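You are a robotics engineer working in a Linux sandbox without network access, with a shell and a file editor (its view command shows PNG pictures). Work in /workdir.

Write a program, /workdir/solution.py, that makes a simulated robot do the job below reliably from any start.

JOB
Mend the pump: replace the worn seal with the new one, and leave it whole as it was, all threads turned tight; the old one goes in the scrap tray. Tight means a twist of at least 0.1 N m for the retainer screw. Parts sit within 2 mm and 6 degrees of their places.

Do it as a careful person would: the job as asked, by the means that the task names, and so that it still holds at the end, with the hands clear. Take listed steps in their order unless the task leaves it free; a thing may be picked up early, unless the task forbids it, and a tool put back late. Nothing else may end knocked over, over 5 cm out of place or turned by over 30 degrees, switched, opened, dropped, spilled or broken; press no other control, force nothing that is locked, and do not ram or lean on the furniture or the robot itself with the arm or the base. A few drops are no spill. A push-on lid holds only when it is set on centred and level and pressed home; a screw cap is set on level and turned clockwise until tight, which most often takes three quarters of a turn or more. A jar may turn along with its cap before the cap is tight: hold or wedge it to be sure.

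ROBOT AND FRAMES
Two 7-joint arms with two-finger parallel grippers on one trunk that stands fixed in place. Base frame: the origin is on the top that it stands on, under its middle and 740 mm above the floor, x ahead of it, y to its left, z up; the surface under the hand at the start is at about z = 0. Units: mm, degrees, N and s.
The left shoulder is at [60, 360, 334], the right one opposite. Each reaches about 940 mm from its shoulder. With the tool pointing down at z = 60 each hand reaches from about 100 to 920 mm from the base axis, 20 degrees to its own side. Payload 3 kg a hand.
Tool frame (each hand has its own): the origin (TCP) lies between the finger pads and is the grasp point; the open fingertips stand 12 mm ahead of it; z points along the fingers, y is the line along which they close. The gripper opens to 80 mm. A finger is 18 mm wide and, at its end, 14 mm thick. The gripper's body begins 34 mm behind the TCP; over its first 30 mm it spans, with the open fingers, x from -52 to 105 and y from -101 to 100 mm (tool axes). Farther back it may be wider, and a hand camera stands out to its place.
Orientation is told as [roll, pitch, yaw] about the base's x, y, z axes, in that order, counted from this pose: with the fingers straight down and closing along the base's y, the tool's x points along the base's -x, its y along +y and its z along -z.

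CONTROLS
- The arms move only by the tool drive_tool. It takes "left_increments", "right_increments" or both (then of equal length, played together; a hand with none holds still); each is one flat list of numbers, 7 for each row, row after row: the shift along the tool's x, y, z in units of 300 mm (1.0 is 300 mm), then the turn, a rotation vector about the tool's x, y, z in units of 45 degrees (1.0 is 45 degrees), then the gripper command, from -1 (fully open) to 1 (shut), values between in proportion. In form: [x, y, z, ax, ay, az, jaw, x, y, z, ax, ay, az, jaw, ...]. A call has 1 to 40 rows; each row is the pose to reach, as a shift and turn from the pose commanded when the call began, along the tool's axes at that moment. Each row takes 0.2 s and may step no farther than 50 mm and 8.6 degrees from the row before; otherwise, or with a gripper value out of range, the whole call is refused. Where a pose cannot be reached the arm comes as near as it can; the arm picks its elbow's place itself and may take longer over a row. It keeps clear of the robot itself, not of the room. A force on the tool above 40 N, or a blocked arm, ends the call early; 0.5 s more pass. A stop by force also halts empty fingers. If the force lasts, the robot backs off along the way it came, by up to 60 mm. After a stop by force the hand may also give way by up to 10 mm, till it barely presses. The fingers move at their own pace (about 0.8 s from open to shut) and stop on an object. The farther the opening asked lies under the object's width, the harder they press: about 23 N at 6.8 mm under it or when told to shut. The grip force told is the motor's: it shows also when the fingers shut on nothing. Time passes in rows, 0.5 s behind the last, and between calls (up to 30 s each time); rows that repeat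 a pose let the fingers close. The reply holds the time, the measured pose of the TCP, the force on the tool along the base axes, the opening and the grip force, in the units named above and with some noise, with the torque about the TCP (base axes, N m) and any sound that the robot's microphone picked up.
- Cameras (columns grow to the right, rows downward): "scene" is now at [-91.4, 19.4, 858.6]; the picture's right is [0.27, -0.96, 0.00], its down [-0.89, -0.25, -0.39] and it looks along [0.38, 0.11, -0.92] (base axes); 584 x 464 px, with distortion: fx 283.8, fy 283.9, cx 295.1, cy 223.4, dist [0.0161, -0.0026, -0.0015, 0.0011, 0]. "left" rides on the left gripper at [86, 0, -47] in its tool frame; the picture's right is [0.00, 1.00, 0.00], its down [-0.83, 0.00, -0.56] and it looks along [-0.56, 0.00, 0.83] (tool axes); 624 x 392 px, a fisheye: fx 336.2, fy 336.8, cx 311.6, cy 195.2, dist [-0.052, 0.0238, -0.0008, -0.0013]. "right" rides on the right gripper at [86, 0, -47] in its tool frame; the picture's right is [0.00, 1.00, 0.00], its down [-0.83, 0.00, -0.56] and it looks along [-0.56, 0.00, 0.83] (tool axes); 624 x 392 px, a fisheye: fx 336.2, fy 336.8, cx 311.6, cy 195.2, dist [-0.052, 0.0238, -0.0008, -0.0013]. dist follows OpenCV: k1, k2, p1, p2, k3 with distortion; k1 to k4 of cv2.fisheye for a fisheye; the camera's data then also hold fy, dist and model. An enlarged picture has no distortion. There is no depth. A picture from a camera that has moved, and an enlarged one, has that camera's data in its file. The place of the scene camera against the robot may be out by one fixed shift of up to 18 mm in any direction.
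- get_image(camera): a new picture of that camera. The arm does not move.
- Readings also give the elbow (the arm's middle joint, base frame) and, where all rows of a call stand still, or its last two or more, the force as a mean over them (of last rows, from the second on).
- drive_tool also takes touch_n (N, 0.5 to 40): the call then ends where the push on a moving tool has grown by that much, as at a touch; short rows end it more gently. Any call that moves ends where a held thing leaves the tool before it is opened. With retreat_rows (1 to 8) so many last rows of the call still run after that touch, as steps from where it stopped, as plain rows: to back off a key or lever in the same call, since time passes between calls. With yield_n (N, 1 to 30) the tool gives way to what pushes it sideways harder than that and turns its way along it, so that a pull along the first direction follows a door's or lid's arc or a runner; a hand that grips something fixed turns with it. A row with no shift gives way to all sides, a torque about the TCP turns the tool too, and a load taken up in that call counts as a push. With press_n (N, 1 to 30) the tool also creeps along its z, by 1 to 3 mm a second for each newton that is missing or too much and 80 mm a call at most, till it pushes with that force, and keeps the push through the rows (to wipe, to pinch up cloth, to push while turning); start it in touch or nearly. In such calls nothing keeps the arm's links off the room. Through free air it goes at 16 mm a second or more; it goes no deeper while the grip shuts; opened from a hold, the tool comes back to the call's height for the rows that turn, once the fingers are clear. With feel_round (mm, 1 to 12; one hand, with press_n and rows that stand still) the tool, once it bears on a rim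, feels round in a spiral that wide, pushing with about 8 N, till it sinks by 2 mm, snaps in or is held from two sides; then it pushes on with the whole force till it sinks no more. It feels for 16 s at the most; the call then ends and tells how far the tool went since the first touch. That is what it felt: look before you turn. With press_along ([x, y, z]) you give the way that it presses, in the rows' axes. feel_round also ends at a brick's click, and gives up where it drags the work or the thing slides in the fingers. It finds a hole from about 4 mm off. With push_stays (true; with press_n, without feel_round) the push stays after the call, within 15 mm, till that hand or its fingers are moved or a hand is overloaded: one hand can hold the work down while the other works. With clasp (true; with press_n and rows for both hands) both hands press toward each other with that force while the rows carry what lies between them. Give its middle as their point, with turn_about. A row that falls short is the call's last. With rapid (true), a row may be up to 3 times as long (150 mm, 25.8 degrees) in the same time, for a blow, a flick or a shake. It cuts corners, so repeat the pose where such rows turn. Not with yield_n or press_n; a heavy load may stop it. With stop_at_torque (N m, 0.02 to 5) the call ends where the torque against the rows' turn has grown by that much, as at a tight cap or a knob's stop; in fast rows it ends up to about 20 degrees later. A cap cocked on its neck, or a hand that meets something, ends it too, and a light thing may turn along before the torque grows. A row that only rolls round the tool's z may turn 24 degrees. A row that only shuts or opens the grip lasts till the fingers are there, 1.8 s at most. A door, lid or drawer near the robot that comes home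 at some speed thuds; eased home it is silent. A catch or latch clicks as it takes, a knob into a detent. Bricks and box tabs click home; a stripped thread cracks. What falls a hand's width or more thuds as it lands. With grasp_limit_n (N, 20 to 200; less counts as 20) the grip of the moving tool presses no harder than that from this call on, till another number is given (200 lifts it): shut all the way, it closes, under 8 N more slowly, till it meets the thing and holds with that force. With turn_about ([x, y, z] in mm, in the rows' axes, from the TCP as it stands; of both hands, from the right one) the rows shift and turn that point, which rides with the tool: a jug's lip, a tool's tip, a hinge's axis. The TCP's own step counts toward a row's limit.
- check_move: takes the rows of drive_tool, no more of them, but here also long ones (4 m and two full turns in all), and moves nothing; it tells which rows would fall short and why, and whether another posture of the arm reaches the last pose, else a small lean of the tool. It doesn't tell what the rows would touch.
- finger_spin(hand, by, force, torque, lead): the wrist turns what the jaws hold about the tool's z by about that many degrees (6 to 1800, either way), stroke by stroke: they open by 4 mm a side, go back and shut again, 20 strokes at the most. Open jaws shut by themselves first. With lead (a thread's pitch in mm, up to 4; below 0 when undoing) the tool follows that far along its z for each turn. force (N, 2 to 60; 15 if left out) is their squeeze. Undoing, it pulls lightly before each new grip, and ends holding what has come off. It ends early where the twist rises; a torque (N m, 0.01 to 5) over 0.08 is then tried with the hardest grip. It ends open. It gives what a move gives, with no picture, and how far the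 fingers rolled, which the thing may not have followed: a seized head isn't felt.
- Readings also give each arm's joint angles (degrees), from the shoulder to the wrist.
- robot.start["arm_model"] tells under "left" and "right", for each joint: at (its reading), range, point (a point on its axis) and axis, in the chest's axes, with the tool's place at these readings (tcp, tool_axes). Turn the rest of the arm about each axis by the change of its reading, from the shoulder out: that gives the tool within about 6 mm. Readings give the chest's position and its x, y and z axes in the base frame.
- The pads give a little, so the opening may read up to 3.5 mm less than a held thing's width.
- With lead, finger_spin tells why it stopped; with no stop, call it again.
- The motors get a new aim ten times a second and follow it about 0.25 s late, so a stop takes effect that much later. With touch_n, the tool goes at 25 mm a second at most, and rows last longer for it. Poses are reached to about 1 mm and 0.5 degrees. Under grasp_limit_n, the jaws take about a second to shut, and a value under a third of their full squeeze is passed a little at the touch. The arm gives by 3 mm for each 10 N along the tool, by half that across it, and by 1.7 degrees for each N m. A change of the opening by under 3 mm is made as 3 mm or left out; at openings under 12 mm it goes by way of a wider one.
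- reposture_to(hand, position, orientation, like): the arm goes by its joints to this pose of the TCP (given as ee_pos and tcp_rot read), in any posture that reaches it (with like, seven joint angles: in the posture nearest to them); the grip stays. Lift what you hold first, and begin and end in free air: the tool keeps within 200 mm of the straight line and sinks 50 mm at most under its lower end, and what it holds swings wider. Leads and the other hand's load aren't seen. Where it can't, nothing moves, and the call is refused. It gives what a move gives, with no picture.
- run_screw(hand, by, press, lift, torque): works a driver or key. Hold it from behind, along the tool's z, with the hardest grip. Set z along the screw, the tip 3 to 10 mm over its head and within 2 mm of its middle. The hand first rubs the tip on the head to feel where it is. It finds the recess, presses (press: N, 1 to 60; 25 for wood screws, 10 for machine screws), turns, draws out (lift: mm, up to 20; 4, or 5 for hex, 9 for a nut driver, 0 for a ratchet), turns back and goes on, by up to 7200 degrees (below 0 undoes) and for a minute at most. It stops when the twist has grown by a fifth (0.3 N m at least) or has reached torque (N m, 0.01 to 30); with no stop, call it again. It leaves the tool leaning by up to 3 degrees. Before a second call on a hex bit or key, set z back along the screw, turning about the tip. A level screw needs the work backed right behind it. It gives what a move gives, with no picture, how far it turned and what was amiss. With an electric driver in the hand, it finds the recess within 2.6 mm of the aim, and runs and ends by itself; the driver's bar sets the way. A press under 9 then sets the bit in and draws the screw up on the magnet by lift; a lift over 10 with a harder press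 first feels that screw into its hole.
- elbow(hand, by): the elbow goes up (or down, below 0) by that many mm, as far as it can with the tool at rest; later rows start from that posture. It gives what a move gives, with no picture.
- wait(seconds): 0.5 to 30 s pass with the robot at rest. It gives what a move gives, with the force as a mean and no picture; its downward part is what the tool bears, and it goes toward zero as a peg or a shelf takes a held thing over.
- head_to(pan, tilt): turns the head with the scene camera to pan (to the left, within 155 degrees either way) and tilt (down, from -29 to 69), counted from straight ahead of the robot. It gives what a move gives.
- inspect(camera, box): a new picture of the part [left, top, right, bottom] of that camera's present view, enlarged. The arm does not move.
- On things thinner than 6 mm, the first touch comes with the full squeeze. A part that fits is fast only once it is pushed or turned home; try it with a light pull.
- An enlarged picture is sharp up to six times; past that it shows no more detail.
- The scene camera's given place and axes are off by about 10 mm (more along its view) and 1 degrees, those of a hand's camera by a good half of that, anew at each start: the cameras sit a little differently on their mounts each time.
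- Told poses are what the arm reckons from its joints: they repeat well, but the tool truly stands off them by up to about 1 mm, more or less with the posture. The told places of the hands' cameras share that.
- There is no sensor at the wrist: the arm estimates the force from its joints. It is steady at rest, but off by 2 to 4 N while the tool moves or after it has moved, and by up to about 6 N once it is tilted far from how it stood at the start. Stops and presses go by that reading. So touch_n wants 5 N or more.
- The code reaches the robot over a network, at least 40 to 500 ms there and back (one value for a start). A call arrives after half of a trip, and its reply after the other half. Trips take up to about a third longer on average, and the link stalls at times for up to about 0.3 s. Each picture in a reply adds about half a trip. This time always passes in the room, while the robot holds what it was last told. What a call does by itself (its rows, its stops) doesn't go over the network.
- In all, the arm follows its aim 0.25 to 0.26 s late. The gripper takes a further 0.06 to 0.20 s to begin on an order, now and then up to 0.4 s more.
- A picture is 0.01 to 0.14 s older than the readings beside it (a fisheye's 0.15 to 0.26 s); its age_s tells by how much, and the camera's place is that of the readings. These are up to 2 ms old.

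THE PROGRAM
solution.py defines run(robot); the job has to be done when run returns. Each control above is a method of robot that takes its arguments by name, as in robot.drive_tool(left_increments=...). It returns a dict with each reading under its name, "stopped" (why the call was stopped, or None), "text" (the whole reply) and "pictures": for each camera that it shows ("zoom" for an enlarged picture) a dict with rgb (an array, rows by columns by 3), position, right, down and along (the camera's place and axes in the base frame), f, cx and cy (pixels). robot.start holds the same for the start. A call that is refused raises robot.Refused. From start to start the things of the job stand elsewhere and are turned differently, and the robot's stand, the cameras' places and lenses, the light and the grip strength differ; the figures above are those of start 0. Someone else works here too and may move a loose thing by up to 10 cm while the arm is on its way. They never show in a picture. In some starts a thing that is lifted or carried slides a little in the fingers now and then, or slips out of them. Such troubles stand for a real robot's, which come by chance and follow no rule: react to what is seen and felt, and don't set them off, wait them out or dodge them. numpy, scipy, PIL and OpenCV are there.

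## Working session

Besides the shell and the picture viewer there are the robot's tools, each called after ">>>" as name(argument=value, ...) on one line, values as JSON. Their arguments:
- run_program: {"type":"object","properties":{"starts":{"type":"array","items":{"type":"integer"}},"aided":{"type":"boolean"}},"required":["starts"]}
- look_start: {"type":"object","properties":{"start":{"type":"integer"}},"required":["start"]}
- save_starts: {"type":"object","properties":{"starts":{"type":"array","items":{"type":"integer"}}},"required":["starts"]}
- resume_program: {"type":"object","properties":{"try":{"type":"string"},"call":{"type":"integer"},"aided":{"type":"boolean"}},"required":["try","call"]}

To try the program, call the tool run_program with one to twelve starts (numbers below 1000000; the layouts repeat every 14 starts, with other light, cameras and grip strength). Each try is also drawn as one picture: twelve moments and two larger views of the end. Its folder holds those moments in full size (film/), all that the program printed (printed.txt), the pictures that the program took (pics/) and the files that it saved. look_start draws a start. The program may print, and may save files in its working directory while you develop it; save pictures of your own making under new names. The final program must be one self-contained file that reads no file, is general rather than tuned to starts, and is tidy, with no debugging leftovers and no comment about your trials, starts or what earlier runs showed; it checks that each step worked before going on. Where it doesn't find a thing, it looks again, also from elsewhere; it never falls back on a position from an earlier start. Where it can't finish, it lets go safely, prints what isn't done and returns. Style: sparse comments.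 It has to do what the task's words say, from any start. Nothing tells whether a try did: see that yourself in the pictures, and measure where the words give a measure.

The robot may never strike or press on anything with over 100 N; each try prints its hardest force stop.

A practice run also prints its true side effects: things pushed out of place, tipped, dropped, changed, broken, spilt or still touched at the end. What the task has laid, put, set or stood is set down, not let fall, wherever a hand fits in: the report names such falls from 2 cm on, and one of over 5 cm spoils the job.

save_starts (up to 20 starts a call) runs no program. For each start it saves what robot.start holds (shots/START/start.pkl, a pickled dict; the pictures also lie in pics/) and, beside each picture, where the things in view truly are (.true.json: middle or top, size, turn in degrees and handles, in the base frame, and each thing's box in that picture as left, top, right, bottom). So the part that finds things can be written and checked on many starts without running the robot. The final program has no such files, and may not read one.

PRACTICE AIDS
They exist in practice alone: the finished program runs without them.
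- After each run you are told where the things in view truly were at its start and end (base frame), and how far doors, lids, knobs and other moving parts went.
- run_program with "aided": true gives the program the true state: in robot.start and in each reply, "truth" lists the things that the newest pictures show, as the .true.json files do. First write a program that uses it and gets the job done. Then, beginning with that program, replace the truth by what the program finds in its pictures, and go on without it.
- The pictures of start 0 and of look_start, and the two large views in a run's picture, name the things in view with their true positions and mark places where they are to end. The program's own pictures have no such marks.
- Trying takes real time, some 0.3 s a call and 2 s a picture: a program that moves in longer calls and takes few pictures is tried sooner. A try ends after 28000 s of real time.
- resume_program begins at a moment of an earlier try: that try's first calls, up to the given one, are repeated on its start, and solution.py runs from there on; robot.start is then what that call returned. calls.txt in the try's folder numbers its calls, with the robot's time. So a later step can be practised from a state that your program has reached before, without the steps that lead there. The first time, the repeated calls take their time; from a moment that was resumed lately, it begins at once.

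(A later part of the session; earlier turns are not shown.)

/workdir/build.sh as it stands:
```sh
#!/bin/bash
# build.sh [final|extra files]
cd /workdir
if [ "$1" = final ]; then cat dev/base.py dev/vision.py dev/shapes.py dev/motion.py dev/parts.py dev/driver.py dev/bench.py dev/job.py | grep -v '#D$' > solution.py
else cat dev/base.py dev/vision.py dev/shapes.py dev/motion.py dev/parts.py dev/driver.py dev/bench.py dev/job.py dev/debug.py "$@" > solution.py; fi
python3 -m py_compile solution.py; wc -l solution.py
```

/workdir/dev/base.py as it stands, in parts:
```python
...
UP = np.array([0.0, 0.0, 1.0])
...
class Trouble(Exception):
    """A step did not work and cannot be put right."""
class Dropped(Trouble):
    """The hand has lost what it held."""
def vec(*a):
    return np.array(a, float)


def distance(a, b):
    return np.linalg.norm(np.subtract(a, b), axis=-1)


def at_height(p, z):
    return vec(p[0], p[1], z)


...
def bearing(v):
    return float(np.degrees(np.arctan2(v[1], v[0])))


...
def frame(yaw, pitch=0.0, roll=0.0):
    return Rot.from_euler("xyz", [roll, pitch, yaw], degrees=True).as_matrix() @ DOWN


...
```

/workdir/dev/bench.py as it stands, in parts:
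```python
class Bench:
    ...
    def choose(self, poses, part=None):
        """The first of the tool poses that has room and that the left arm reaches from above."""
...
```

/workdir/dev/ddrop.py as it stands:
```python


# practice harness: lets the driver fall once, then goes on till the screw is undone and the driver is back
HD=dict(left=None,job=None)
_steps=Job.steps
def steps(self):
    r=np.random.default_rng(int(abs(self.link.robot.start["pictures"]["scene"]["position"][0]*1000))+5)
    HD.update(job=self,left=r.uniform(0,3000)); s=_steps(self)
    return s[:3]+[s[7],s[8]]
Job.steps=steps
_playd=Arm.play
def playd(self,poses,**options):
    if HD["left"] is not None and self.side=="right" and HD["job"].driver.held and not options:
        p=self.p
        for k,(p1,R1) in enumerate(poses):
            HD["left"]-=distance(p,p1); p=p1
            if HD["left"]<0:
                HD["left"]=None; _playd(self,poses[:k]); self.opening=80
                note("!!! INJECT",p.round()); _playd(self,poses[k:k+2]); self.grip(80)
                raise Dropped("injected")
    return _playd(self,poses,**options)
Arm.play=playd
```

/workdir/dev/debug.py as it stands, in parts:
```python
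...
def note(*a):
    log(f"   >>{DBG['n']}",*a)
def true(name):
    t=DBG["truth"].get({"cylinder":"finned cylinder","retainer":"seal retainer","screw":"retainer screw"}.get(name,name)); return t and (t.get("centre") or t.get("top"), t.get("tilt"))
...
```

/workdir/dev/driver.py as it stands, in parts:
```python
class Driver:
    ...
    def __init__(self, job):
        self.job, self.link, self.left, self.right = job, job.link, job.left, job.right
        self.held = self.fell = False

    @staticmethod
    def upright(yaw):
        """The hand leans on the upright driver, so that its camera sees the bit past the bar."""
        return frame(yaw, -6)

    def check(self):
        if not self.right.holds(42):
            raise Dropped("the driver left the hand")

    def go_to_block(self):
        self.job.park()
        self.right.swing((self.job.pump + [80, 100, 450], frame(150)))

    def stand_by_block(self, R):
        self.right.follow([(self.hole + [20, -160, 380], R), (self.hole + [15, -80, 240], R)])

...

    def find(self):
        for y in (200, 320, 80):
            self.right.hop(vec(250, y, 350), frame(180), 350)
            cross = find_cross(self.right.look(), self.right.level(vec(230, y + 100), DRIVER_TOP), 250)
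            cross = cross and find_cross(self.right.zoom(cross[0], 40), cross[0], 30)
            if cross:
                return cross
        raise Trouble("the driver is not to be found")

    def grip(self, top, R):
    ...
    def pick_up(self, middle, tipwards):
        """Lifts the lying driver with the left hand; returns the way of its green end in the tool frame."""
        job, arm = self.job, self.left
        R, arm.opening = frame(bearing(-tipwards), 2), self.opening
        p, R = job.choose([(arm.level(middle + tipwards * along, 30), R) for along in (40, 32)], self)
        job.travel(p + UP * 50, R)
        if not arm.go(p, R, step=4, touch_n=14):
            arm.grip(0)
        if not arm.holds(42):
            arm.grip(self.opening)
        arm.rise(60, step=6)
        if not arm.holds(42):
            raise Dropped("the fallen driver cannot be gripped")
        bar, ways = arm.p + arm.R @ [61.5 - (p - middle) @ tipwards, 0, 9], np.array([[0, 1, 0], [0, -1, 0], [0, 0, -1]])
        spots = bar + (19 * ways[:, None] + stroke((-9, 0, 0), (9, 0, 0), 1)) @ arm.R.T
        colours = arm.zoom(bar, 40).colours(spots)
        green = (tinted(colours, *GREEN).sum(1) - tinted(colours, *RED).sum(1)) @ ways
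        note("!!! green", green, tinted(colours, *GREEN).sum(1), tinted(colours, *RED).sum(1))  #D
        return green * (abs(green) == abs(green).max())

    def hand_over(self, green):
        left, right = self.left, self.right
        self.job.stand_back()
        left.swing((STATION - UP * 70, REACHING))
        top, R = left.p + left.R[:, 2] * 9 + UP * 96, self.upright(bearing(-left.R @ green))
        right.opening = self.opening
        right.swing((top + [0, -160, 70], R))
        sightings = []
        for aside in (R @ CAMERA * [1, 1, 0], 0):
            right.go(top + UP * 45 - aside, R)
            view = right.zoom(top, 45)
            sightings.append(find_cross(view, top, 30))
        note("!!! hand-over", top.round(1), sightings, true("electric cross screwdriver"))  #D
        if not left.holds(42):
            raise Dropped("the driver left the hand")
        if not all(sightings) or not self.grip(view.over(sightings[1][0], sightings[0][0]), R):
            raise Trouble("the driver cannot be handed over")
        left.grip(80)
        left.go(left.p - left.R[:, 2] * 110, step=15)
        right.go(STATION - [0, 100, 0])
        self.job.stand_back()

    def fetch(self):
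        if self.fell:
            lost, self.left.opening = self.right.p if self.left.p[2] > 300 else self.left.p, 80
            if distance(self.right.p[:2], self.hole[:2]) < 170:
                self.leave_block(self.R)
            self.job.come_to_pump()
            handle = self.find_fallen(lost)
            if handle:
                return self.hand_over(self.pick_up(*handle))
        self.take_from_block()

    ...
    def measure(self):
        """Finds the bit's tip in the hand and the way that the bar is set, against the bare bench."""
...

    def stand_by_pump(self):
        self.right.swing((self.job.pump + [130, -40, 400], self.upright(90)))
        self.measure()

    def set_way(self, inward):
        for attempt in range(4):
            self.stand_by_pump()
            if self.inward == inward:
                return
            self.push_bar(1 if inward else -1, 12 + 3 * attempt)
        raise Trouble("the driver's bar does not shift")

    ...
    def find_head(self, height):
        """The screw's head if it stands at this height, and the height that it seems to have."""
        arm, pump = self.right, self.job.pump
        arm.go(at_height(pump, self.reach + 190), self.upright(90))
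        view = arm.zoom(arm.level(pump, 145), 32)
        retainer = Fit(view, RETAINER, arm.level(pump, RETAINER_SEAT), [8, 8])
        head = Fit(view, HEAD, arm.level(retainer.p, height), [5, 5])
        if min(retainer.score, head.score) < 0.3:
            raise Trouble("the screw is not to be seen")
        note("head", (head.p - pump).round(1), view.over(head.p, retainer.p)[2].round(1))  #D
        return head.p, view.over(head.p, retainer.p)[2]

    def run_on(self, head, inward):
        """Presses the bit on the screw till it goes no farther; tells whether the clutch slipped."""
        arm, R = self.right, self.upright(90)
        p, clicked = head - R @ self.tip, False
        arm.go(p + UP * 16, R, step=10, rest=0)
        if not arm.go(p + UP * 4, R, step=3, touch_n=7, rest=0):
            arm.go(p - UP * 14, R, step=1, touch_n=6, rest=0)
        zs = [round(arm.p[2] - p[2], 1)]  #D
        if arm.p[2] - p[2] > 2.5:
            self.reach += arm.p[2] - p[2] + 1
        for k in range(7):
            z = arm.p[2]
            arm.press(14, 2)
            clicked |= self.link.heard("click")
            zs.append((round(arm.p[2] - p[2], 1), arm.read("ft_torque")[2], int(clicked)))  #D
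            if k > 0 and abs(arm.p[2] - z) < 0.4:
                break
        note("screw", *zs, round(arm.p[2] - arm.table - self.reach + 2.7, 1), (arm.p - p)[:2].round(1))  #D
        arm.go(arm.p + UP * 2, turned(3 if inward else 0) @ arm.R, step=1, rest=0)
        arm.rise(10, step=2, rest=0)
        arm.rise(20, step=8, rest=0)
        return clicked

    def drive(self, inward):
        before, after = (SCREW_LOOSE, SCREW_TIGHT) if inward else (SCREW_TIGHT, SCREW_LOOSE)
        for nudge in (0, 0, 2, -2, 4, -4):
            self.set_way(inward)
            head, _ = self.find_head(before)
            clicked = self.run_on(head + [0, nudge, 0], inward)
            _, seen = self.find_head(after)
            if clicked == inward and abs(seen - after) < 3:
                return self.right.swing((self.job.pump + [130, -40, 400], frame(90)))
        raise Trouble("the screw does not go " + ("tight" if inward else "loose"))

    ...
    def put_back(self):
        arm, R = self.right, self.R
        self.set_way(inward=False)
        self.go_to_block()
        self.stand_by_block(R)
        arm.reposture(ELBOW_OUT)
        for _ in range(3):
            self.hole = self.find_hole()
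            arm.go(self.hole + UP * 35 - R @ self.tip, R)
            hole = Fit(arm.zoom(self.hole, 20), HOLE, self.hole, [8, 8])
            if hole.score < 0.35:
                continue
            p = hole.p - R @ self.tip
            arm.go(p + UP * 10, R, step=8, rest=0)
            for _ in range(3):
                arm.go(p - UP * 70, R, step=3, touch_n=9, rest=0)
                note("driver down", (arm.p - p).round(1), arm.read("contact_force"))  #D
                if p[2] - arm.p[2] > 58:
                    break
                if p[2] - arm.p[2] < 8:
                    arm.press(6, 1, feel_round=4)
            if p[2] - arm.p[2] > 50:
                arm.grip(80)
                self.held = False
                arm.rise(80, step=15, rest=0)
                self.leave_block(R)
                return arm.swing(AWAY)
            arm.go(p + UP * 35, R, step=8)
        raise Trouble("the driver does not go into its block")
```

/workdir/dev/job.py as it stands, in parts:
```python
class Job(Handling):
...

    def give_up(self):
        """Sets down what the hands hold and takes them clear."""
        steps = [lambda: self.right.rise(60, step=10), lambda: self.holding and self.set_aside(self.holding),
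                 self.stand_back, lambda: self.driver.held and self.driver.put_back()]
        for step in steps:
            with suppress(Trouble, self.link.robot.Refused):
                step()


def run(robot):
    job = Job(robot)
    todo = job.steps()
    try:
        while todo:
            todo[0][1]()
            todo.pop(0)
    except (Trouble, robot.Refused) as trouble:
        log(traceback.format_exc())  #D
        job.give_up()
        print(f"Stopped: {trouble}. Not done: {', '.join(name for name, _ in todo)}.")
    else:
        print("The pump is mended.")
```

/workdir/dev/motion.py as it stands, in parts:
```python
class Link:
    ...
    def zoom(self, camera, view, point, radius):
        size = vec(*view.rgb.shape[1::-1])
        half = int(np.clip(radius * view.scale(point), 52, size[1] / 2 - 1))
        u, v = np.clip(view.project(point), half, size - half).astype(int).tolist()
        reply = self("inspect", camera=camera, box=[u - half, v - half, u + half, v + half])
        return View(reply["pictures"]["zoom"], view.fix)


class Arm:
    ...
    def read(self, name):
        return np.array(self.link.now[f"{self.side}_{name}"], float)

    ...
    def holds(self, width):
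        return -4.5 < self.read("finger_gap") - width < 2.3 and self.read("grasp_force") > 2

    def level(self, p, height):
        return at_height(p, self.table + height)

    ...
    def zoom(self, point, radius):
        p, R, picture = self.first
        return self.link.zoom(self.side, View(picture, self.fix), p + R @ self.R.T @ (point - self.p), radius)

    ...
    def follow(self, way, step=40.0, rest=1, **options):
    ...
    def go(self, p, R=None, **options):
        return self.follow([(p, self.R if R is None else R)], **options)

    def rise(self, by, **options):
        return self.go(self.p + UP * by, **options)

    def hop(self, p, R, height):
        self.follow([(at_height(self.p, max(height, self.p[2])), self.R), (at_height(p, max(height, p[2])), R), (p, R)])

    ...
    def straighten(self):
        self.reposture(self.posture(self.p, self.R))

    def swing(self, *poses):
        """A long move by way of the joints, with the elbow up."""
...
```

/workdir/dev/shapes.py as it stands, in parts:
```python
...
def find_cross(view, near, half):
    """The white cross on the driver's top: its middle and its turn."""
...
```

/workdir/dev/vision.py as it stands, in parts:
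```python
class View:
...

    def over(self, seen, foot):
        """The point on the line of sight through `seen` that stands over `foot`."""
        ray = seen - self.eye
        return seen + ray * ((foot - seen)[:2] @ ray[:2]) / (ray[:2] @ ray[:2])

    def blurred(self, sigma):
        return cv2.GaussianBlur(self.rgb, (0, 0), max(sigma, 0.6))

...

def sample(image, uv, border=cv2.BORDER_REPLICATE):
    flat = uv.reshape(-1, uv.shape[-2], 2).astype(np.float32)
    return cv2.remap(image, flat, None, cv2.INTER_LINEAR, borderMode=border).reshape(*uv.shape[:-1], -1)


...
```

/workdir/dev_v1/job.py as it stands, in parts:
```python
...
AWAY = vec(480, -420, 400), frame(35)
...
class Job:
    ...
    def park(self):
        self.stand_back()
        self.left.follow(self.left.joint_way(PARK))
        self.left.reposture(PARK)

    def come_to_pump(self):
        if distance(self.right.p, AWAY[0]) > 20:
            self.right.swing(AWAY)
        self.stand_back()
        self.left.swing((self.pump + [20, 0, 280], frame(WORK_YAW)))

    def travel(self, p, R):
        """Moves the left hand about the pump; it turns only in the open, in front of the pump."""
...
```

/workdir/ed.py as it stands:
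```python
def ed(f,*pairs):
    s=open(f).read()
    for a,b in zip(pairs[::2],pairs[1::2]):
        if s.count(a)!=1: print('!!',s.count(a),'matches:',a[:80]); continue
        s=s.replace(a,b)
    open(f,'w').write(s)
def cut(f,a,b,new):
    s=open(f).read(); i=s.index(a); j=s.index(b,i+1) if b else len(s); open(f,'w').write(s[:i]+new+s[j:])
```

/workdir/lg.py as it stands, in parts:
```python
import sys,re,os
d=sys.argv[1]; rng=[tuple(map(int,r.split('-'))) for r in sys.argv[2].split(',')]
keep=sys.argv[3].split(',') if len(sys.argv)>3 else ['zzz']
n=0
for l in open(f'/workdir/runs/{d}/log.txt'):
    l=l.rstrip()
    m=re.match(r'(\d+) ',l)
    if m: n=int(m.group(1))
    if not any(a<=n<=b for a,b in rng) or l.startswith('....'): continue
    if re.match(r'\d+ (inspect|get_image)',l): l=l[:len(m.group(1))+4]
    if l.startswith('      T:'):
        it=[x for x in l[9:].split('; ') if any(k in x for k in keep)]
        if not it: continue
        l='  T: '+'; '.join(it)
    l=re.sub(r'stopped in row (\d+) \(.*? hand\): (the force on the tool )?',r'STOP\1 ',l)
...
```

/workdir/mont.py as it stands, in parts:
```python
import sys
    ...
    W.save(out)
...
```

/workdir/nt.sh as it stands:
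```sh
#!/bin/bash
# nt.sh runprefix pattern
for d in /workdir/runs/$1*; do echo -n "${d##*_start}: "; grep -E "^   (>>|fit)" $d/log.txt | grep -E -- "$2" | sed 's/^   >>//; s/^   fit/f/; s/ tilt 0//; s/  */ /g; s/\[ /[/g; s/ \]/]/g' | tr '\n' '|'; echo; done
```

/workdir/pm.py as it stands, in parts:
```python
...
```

View /workdir/pics/m.png

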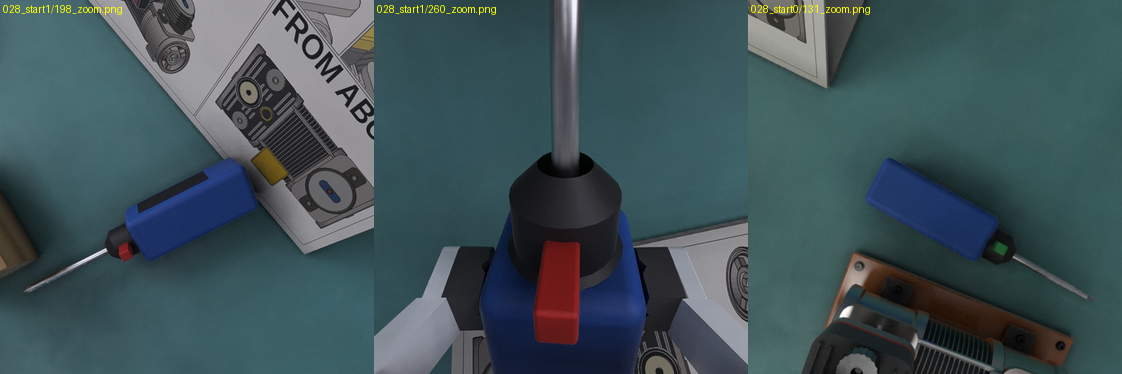

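```bash
cd /workdir; python3 - <<'E'
from ed import *
cut('dev/vision.py','    def over(self','    def blurred','')
ed('dev/vision.py','''def sample(image''','''def meeting(*lines):
    """The point nearest to lines that are each given by two points."""
    across = [np.eye(3) - np.outer(b - a, b - a) / distance(a, b) ** 2 for a, b in lines]
    return np.linalg.solve(sum(across), sum(A @ a for A, (a, _) in zip(across, lines)))


def sample(image''')
f='dev/driver.py'
cut(f,'    def go_to_block','    def find(self)','''    def stand_by(self, yaw):
        return self.job.pump + [220, -20, 440], self.upright(yaw)

    def go_to_block(self):
        self.job.park()
        self.right.swing(self.stand_by(140))

    def leave_block(self, R):
        self.right.go(self.hole + [15, -80, 240], R)
        self.right.straighten()
        self.right.follow([(self.hole + [20, -160, 380], R), self.stand_by(140)])

''')
ed(f,'''            self.right.hop(vec(250, y, 350), frame(180), 350)''','''            self.right.go(vec(250, y, 350), frame(180))''',
'''        self.stand_by_block(R)
''','''        arm.follow([(self.hole + [20, -160, 380], R), (self.hole + [15, -80, 240], R)])
''','''    def stand_by_pump(self):
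        self.right.swing((self.job.pump + [130, -40, 400], self.upright(90)))
        self.measure()

''','','''            self.stand_by_pump()
''','''            self.right.swing(self.stand_by(90))
            self.measure()
''','''self.right.swing((self.job.pump + [130, -40, 400], frame(90)))''','''self.right.swing(self.stand_by(90))''',
'''        note("head", (head.p - pump).round(1), view.over(head.p, retainer.p)[2].round(1))  #D
        return head.p, view.over(head.p, retainer.p)[2]
''','''        seen = meeting((view.eye, head.p), (retainer.p, retainer.p + UP))[2] - arm.table
        note("head", (head.p - pump).round(1), seen.round(1))  #D
        return head.p, seen
''',
'''        arm, R = self.right, self.upright(90)
        p, clicked''','''        arm, R = self.right, self.plumb(self.upright(90))
        p, clicked''',
'''        arm, R = self.right, self.R
        self.set_way(inward=False)
''','''        self.set_way(inward=False)
        arm, R = self.right, self.plumb(self.R)
''',
'''    def check(self):''','''    def plumb(self, R):
        """The nearest axes of the hand with which the bit points straight down."""
        return Rot.from_rotvec(np.cross(UP, R @ self.tip) / self.reach).as_matrix() @ R

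    def check(self):''')
cut(f,'''        p, R = job.choose([(arm.level(middle''','''        spots = bar''','''        p, R = job.choose([(arm.level(middle + tipwards * 42, 22), R)], self)
        job.travel(p + UP * 60, R)
        arm.go(p, R, step=4, touch_n=14)
        if arm.p[2] < p[2] + 8:
            arm.grip(0)
        arm.rise(70, step=6, rest=3)
        if not arm.holds(42):
            arm.go(p, R, step=4, touch_n=8)
            arm.grip(self.opening)
            raise Dropped("the fallen driver cannot be gripped")
        bar, ways = arm.p + arm.R[:, 0] * 19.5, np.array([[0, 1, 0], [0, -1, 0], [0, 0, -1]])
''')
cut(f,'''        top, R = left.p + left''','''        left.grip(80)
        left.go(left.p - left.R[:, 2] * 110''','''        top, R, sights = left.p + UP * 98, self.upright(bearing(-left.R @ green)), []
        right.opening = self.opening
        right.swing((top + [0, -160, 70], R))
        for aside in (45, 0):
            right.go(top + UP * 50 - R[:, 0] * aside, R)
            view = right.zoom(top, 45)
            cross = find_cross(view, top, 30)
            sights += [(view.eye, cross[0])] if cross else []
        note("!!! hand-over", top.round(1), len(sights) == 2 and meeting(*sights).round(1), true("electric cross screwdriver"))  #D
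        if not left.holds(42):
            raise Dropped("the driver left the hand")
        if len(sights) < 2 or not self.grip(meeting(*sights), R):
            raise Trouble("the driver cannot be handed over")
''')
ed(f,'''            lost, self.left.opening = self.right.p if self.left.p[2] > 300 else self.left.p, 80
''','''            lost = self.right.p if self.left.p[2] > 300 else self.left.p
''')
cut('dev/job.py','    def give_up','''

def run(''','''    def put_down(self, arm, yaw):
        if arm.read("finger_gap") > 3 and arm.read("grasp_force") > 2:
            arm.swing((at_height(self.worn.rest, 300), frame(yaw)))
            arm.go(arm.level(self.worn.rest, 10), step=4, touch_n=8)
            arm.grip(80)
            arm.rise(280)

    def give_up(self):
        """Sets down what the hands hold and takes them clear."""
        left, right, driver = self.left, self.right, self.driver
        steps = [lambda: left.rise(max(300 - left.p[2], 10), step=15), lambda: right.rise(50, step=10), driver.withdraw,
                 lambda: self.put_down(left, 180), self.stand_back,
                 lambda: driver.put_back() if driver.held else self.put_down(right, 35)]
        for step in steps:
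            with suppress(Trouble, self.link.robot.Refused):
                step()
''')
ed(f,'''            if distance(self.right.p[:2], self.hole[:2]) < 170:
                self.leave_block(self.R)
            self.job.come_to_pump()
''','''            self.withdraw()
            self.job.come_to_pump()
''','''    def find(self):''','''    def withdraw(self):
        if distance(self.right.p[:2], self.hole[:2]) < 170:
            self.leave_block(self.right.R)
        self.right.swing(AWAY)

    def find(self):''','''                self.leave_block(R)
                return arm.swing(AWAY)
''','''                return self.withdraw()
''','''        self.held = self.fell = False
''','''        self.held, self.fell, self.hole = False, False, np.full(3, np.inf)
''')
E
./build.sh dev/ddrop.py
```

```text
1627 solution.py
```

>>> run_program(starts=[0,1,2,3,4,5], aided=true)

```text
start 0: the program ran to its end; ended at 221 s after 115 calls; force stops 0; side effects: none; picture: runs/029_start0/film.png
truly, at the start (base frame, mm): new seal middle [250.0, -260.0, 20.0], turned -90.0 degrees; finned cylinder middle [190.0, -40.0, 134.0], turned -90.0 degrees; cup seal leaflet middle [483.0, 404.0, 133.0], turned -93.0 degrees; electric cross screwdriver middle [211.0, 390.0, 159.0], turned -90.0 degrees
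truly, at the end (base frame, mm): new seal middle [250.0, -260.0, 20.0], turned -90.0 degrees; seal retainer middle [191.0, -40.0, 139.0], turned -86.0 degrees; finned cylinder middle [430.0, -169.0, 24.0], turned -90.0 degrees; retainer screw middle [191.0, -40.0, 143.0], turned 50.0 degrees; worn seal middle [191.0, -40.0, 134.0], turned -90.0 degrees; scrap tray top [250.0, 600.0, 4.0], turned -180.0 degrees; cup seal leaflet middle [483.0, 404.0, 133.0], turned -93.0 degrees
truly, parts that move: way bar (green end pushed in: it drives in; red: o slides from -5 (shut) to 5 (open) mm: -5 at the start, -5 to -5 on the way, -5 at the end; electric cross screwdriver shaft turns from 0 (shut) to 360 (open) degrees: -0 at the start, -0 to 6614.6 on the way, 6614.6 at the end
Stopped: the driver is out of reach. Not done: undo the screw, tighten the screw, put the driver back.

start 1: the program ran to its end; ended at 524 s after 273 calls; force stops 0; side effects: none; picture: runs/029_start1/film.png
truly, at the start (base frame, mm): new seal middle [250.0, -260.0, 20.0], turned -90.0 degrees; finned cylinder middle [190.0, -40.0, 134.0], turned -90.0 degrees; scrap tray top [250.0, 600.0, 4.0], turned -180.0 degrees; cup seal leaflet middle [497.0, 444.0, 133.0], turned -79.0 degrees; electric cross screwdriver middle [211.0, 390.0, 159.0], turned -90.0 degrees
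truly, at the end (base frame, mm): new seal middle [250.0, -260.0, 20.0], turned -90.0 degrees; seal retainer middle [190.0, -40.0, 139.0], turned -91.0 degrees; finned cylinder middle [431.0, -168.0, 24.0], turned -90.0 degrees; retainer screw middle [190.0, -40.0, 137.0], turned -59.0 degrees; worn seal middle [190.0, -40.0, 134.0], turned -91.0 degrees; scrap tray top [250.0, 600.0, 4.0], turned -180.0 degrees
truly, parts that move: way bar (green end pushed in: it drives in; red: o slides from -5 (shut) to 5 (open) mm: -5 at the start, -5 to 5 on the way, -5 at the end; electric cross screwdriver shaft turns from 0 (shut) to 360 (open) degrees: -0 at the start, -0 to 5919.7 on the way, 3746.1 at the end
The pump is mended.

start 2: the program ran to its end; ended at 439 s after 220 calls; force stops 0; side effects: none; picture: runs/029_start2/film.png
truly, at the start (base frame, mm): new seal middle [250.0, -310.0, 20.0], turned -90.0 degrees; finned cylinder middle [190.0, -90.0, 134.0], turned -90.0 degrees; scrap tray top [250.0, 550.0, 4.0], turned -180.0 degrees; cup seal leaflet middle [473.0, 410.0, 133.0], turned -89.0 degrees; electric cross screwdriver middle [211.0, 340.0, 159.0], turned -90.0 degrees; tool block middle [210.0, 340.0, 35.0], turned -90.0 degrees
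truly, at the end (base frame, mm): new seal middle [250.0, -310.0, 20.0], turned -90.0 degrees; seal retainer middle [190.0, -90.0, 139.0], turned -91.0 degrees; finned cylinder middle [420.0, -220.0, 24.0], turned -90.0 degrees; retainer screw middle [190.0, -90.0, 137.0], turned 95.0 degrees; worn seal middle [190.0, -90.0, 134.0], turned -90.0 degrees; scrap tray top [250.0, 550.0, 4.0], turned -180.0 degrees
truly, parts that move: way bar (green end pushed in: it drives in; red: o slides from -5 (shut) to 5 (open) mm: -5 at the start, -5 to 5 on the way, -5 at the end; electric cross screwdriver shaft turns from 0 (shut) to 360 (open) degrees: -0 at the start, -0 to 5715.9 on the way, 3362.6 at the end
The pump is mended.

start 3: the program ran to its end; ended at 449 s after 234 calls; force stops 0; side effects: none; picture: runs/029_start3/film.png
truly, at the start (base frame, mm): new seal middle [250.0, -260.0, 20.0], turned -90.0 degrees; finned cylinder middle [190.0, -40.0, 134.0], turned -90.0 degrees; scrap tray top [250.0, 600.0, 4.0], turned -180.0 degrees; cup seal leaflet middle [492.0, 430.0, 133.0], turned -96.0 degrees; electric cross screwdriver middle [211.0, 390.0, 159.0], turned -90.0 degrees; way bar (green end pushed in: it drives in; red: o middle [216.0, 390.0, 108.0], slid to -5.0 (shut -5.0, open 5.0)
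truly, at the end (base frame, mm): new seal middle [209.0, -267.0, 7.0], turned -103.0 degrees; seal retainer middle [190.0, -40.0, 139.0], turned -90.0 degrees; finned cylinder middle [434.0, -173.0, 24.0], turned -90.0 degrees; retainer screw middle [190.0, -40.0, 137.0], turned 21.0 degrees; worn seal middle [190.0, -40.0, 134.0], turned -90.0 degrees; scrap tray top [250.0, 600.0, 4.0], turned -180.0 degrees
truly, parts that move: way bar (green end pushed in: it drives in; red: o slides from -5 (shut) to 5 (open) mm: -5 at the start, -5 to 5 on the way, 5 at the end; electric cross screwdriver shaft turns from 0 (shut) to 360 (open) degrees: -0 at the start, -0 to 4920.3 on the way, 2534.3 at the end
Stopped: the driver does not stay in the hand. Not done: put the driver back.

start 4: the program ran to its end; ended at 165 s after 94 calls; force stops 0; side effects: none; picture: runs/029_start4/film.png
truly, at the start (base frame, mm): new seal middle [250.0, -260.0, 20.0], turned -90.0 degrees; finned cylinder middle [190.0, -40.0, 134.0], turned -90.0 degrees; scrap tray top [250.0, 600.0, 4.0], turned -180.0 degrees; cup seal leaflet middle [514.0, 377.0, 133.0], turned -100.0 degrees; electric cross screwdriver middle [211.0, 390.0, 159.0], turned -90.0 degrees; way bar (green end pushed in: it drives in; red: o middle [216.0, 390.0, 108.0], slid to -5.0 (shut -5.0, open 5.0); electric cross screwdriver shaft middle [210.0, 390.0, 55.0], turned to -0.0 degrees (shut 0.0, open 360.0); tool block middle [210.0, 390.0, 35.0], turned -90.0 degrees
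truly, at the end (base frame, mm): new seal middle [250.0, -260.0, 20.0], turned -90.0 degrees; seal retainer middle [190.0, -40.0, 139.0], turned -90.0 degrees; finned cylinder middle [437.0, -183.0, 24.0], turned -80.0 degrees; retainer screw middle [190.0, -40.0, 137.0], turned -90.0 degrees; worn seal middle [190.0, -40.0, 134.0], turned -90.0 degrees; scrap tray top [250.0, 600.0, 4.0], turned -180.0 degrees; cup seal leaflet middle [514.0, 377.0, 133.0], turned -100.0 degrees
truly, parts that move: way bar (green end pushed in: it drives in; red: o slides from -5 (shut) to 5 (open) mm: -5 at the start, -5 to -5 on the way, -5 at the end; electric cross screwdriver shaft turns from 0 (shut) to 360 (open) degrees: -0 at the start, -0 to -0 on the way, 0 at the end
Stopped: the driver is out of reach. Not done: undo the screw, tighten the screw, put the driver back.

start 5: the program ran to its end; ended at 461 s after 230 calls; force stops 0; side effects: none; picture: runs/029_start5/film.png
truly, at the start (base frame, mm): new seal middle [250.0, -260.0, 20.0], turned -90.0 degrees; finned cylinder middle [190.0, -40.0, 134.0], turned -90.0 degrees; scrap tray top [250.0, 600.0, 4.0], turned -180.0 degrees; cup seal leaflet middle [574.0, 384.0, 133.0], turned -91.0 degrees; electric cross screwdriver middle [211.0, 390.0, 159.0], turned -90.0 degrees; way bar (green end pushed in: it drives in; red: o middle [216.0, 390.0, 108.0], slid to -5.0 (shut -5.0, open 5.0); electric cross screwdriver shaft middle [210.0, 390.0, 55.0], turned to -0.0 degrees (shut 0.0, open 360.0)
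truly, at the end (base frame, mm): new seal middle [250.0, -260.0, 20.0], turned -90.0 degrees; seal retainer middle [190.0, -40.0, 139.0], turned -91.0 degrees; finned cylinder middle [430.0, -169.0, 24.0], turned -90.0 degrees; retainer screw middle [190.0, -40.0, 137.0], turned 24.0 degrees; worn seal middle [190.0, -40.0, 134.0], turned -90.0 degrees; scrap tray top [250.0, 600.0, 4.0], turned -180.0 degrees
truly, parts that move: way bar (green end pushed in: it drives in; red: o slides from -5 (shut) to 5 (open) mm: -5 at the start, -5 to 5 on the way, -5 at the end; electric cross screwdriver shaft turns from 0 (shut) to 360 (open) degrees: -0 at the start, -0 to 5643.2 on the way, 3389.9 at the end
The pump is mended.
```

```bash
cd /workdir; ./nt.sh 029 '!!!|refused' | sed 's/array//g; s/!!! //g'; for k in 0 3 4; do grep -o "electric cross ([^)]*)" runs/029_start$k/log.txt | tail -1; done; f(){ grep -P '^\d+ inspect left' runs/029_start$1/log.txt | cut -d' ' -f1 | tail -1; }; python3 pm.py 3 0.6 029_start0:$(f 0) 029_start3:$(f 3) 029_start4:$(f 4); python3 lg.py 029_start3 $(f 3)-230 electric | cut -c1-150;  ./nt.sh 029_start[125] 'tip|screw '
```

```text
0: 91 INJECT [245. -33. 402.]|93 dropped driver [281.6 -34.3 413.6]|
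1: 131 dropped driver [407.3 -66.4 458.7]|149 dropped driver [479.5 -419.6 399.5]|170 green [0 28 0] [14 0 0] [0 14 0]|180 hand-over [390. -9.4 558.7] [391. -11.3 559.9] ([390.0, -12.0, 491.0], 1)|206 INJECT [407. -66. 456.]|208 dropped driver [407.7 -62.4 450.6]|231 green [0 -30 0] [0 15 0] [15 0 0]|242 hand-over [390.7 -10.3 560.2] [388.2 -11. 561.] ([390.0, -13.0, 492.0], 1)|
2: 70 INJECT [399. -93. 441.]|72 dropped driver [409.6 -109.4 439.5]|93 green [0 31 0] [15 0 0] [0 16 0]|103 hand-over [390.5 -10.1 559.] [389.7 -12.2 558.2] ([390.0, -11.0, 490.0], 1)|
3: 132 INJECT [394. -100. 517.]|134 dropped driver [392.2 -104.6 522.8]|157 dropped driver [479.2 -421. 400.2]|181 dropped driver [479.6 -419.7 399.9]|205 dropped driver [480.3 -420. 399.8]|229 dropped driver [480.3 -420.1 399.7]|
4: 74 INJECT [338. 55. 444.]|76 dropped driver [358.4 23.3 442.9]|
5: 142 INJECT [390. -60. 532.]|144 dropped driver [389.7 -93.5 532.5]|172 green [0 0 20] [0 0 0] [0 0 20]|183 hand-over [389.4 -10.3 559.7] [391.5 -6.7 553.7] ([390.0, -9.0, 490.0], 0)|
electric cross ([126.0, -104.0, 32.0], -160.0, 97)
electric cross ([275.0, -218.0, 31.0], 73.0, 79)
electric cross ([278.0, -118.0, 23.0], 97.0, 87)
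220 ins
221 l 414.8 [320.2,-80.8,230.9] [0.2,24.9,129.2] F [0.4,1,0.6] g 61.6 0.1
222 l 418.3 [319.2,-81.3,229.4] [0,1.7,-150.2] F [0.9,0.6,-0.3] g 61.6 0.1
223 check_move every row is in reach
224 l 420.8 [299.9,-202.8,81.4] [0,2.1,-150.7] F [0.1,-0.4,0.3] g 61.6 0.2
225 l 424.5 [299.3,-203.2,22.6] [-0.1,2.1,-150.2] F [0.7,-0.9,1.6] g 61.6 0.1 {touch_n: 14}
226 l 426.2 [299.6,-203.4,22.7] [0,2.1,-150.2] F [0.7,-1.4,0.9] g 45.6 42.4 {grasp_limit_n: 200}
 T: electric cross ([275,-218,31],75,79)
227 l 429.8 [299.8,-203.3,92.7] [0,2.3,-150.2] F [0.3,0.8,-2.5] g 45.6 42.7
 T: electric cross ([275,-217,101],75,80)
228 l 434.2 [299.7,-203.9,22.5] [0,1.8,-150.3] F [0,1.6,-1.1] g 45.1 41.4 {touch_n: 8}
 T: electric cross ([275,-218,31],72,79)
229 l 435.2 [299.7,-204,22.6] [0,1.8,-150.3] F [0,0.8,-0.1] g 62.1 0.0 {grasp_limit_n: 200}
 T: electric cross ([275,-218,31],73,79)
 >>229 !!! dropped driver [480.3 -420.1 399.7]
Traceback (most recent call last):
 File "solution.py",line 1544,in run
 todo[0][1]()
 ~~~~~~~~~~^^
 File "solution.py",line 1518,in <lambda>
 ("put the driver back",lambda: driver.use(driver.put_back)),
 ~~~~~~~~~~^^^^^^^^^^^^^^^^^
 File "solution.py",line 823,in use
 raise Trouble("the driver does not stay in the hand")
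<run_path>.Trouble: the driver does not stay in the hand

230 l 439.9 [299.6,-204.4,299.5] [0,1.9,-150.3] F [0.8,2.1,0.4] g 62.1 0.1
1: 74 tip [-1. 0.7 191.5] [-1.3 0.8 191.5] 0.84 20.3 [-0.7 0.6 191.3]|82 screw -2.6 (1.3, -0.01, 0) (3.4, 0.06, 0) (3.4, 0.03, 0) 156.1 [0.1 0.9]|93 tip [-0.4 1. 191.5] [-0.3 1. 191.5] 0.77 20.3 [-0.2 0.6 191.4]|112 tip [-9.2 0.1 191.5] [-9.6 0.3 191.5] 0.77 9.5 [-10. -0.1 192.4]|120 screw -2.6 (-5.3, 0.12, 0) (-8.9, 0.58, 0) (-9.0, 0.23, 1) 149.9 [-0.2 0.3]|130 tip [-8.6 0.4 191.5] [-8.7 0.4 191.5] 0.77 9.6 [-8.4 0.2 191.3]|191 tip [-1. -0.5 191.9] [-0.5 -0.8 191.9] 0.74 9.9 [-1. -0.6 193.6]|253 tip [-4.5 -0.2 191.7] [-3.3 -0.2 191.7] 0.78 20.1 [-4.7 0.2 194.3]|
2: 113 tip [0.8 -2.9 192.] [0.5 -5. 192.] 0.75 11.2 [0.4 -5.1 193.2]|130 tip [10.2 0.6 192.] [11. 0.2 192.] 0.82 21.5 [10.8 0.3 192.9]|138 screw -0.1 (1.8, -0.01, 0) (4.5, 0.01, 0) (4.3, 0.01, 0) 157.3 [0.3 0.2]|148 tip [11.4 1. 192.] [13.5 0.5 192.] 0.76 21.5 [13. -0.1 192.8]|165 tip [6.3 0.7 192.] [6.5 0.3 192.] 0.8 11.5 [5.7 -0.4 193.]|174 screw 1.2 (-2.8, -0.11, 0) (-6.2, -0.1, 0) (-7.7, 0.34, 1) (-7.7, 0.25, 1) 151.1 [1.2 1.]|184 tip [8.4 0.9 192.] [8.9 0.7 192.] 0.83 11.6 [8.5 0.1 192.7]|201 tip [12.9 0.5 192.] [14.4 0. 192.] 0.82 21.7 [15. 0.2 191.9]|
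5: 74 tip [0.8 -2.1 191.6] [0.9 -1.7 191.6] 0.87 20.4 [-0.1 -0.9 189.9]|82 screw -2.9 (0.1, -0.03, 0) (3.0, 0.0, 0) (3.0, -0.05, 0) 155.7 [0.6 1.1]|93 tip [0. -2. 191.6] [1.7 -1.4 191.6] 0.79 20.3 [-0.4 -0.1 190.]|112 tip [0.4 -1.5 191.6] [1.8 -1.2 191.6] 0.81 10.4 [0.2 -0.3 189.6]|120 screw -2.9 (-5.4, -0.08, 0) (-9.1, -0.04, 0) (-9.3, 0.12, 1) 149.4 [0.4 0.5]|130 tip [1.4 -0.7 191.6] [2.3 -0.5 191.6] 0.76 10.4 [0.3 0.2 190.6]|193 tip [4.3 -1.6 192.3] [3.8 -1.3 192.3] 0.75 10.3 [2.5 -0.7 189.3]|210 tip [5.7 -1.2 192.3] [5.5 -0.8 192.3] 0.76 20.5 [4.4 0.2 189.6]|
```

View /workdir/pics/m.png

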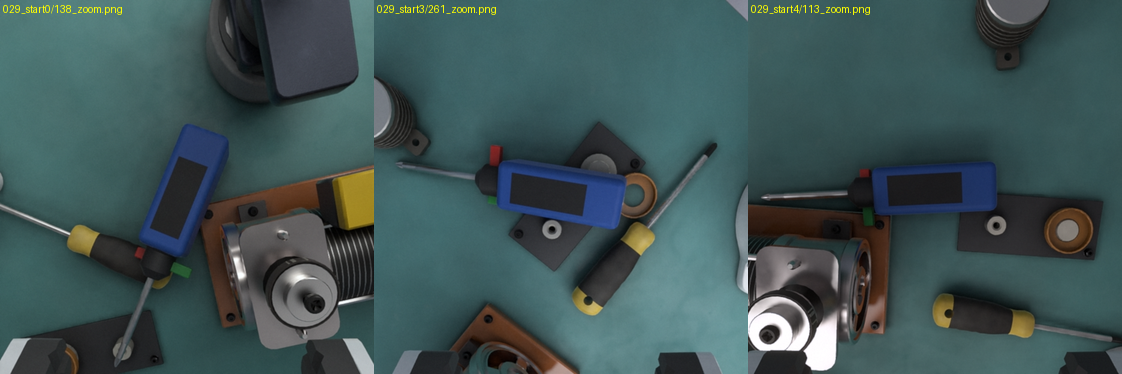

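```bash
cd /workdir; ls; wc -l dev/*.py; cat build.sh; cat ed.py; cat nt.sh
```

```text
__pycache__
build.sh
dev
dev_v1
ed.py
last.sh
lg.py
mont.py
nt.sh
off.py
pics
pm.py
runs
shots
slides.py
solution.py
start0
t1.py
t2.py
tags.py
    94 dev/base.py
   380 dev/bench.py
    22 dev/ddrop.py
    54 dev/debug.py
   287 dev/driver.py
    34 dev/drops.py
    25 dev/e1.py
    18 dev/e2.py
    31 dev/e3.py
    20 dev/e4.py
    16 dev/e5.py
    43 dev/e6.py
     9 dev/e7.py
    21 dev/e8.py
    54 dev/exp1.py
    23 dev/exp2.py
    31 dev/h.py
   215 dev/job.py
    98 dev/lib0.py
   194 dev/motion.py
   178 dev/motion_old.py
    58 dev/parts.py
    91 dev/shapes.py
   153 dev/t1.py
   154 dev/t2.py
   232 dev/vision.py
   162 dev/x.py
  2697 total
#!/bin/bash
# build.sh [final|extra files]
cd /workdir
if [ "$1" = final ]; then cat dev/base.py dev/vision.py dev/shapes.py dev/motion.py dev/parts.py dev/driver.py dev/bench.py dev/job.py | grep -v '#D$' > solution.py
else cat dev/base.py dev/vision.py dev/shapes.py dev/motion.py dev/parts.py dev/driver.py dev/bench.py dev/job.py dev/debug.py "$@" > solution.py; fi
python3 -m py_compile solution.py; wc -l solution.py
def ed(f,*pairs):
    s=open(f).read()
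    for a,b in zip(pairs[::2],pairs[1::2]):
        if s.count(a)!=1: print('!!',s.count(a),'matches:',a[:80]); continue
        s=s.replace(a,b)
    open(f,'w').write(s)
def cut(f,a,b,new):
    s=open(f).read(); i=s.index(a); j=s.index(b,i+1) if b else len(s); open(f,'w').write(s[:i]+new+s[j:])
#!/bin/bash
# nt.sh runprefix pattern
for d in /workdir/runs/$1*; do echo -n "${d##*_start}: "; grep -E "^   (>>|fit)" $d/log.txt | grep -E -- "$2" | sed 's/^   >>//; s/^   fit/f/; s/ tilt 0//; s/  */ /g; s/\[ /[/g; s/ \]/]/g' | tr '\n' '|'; echo; done
```

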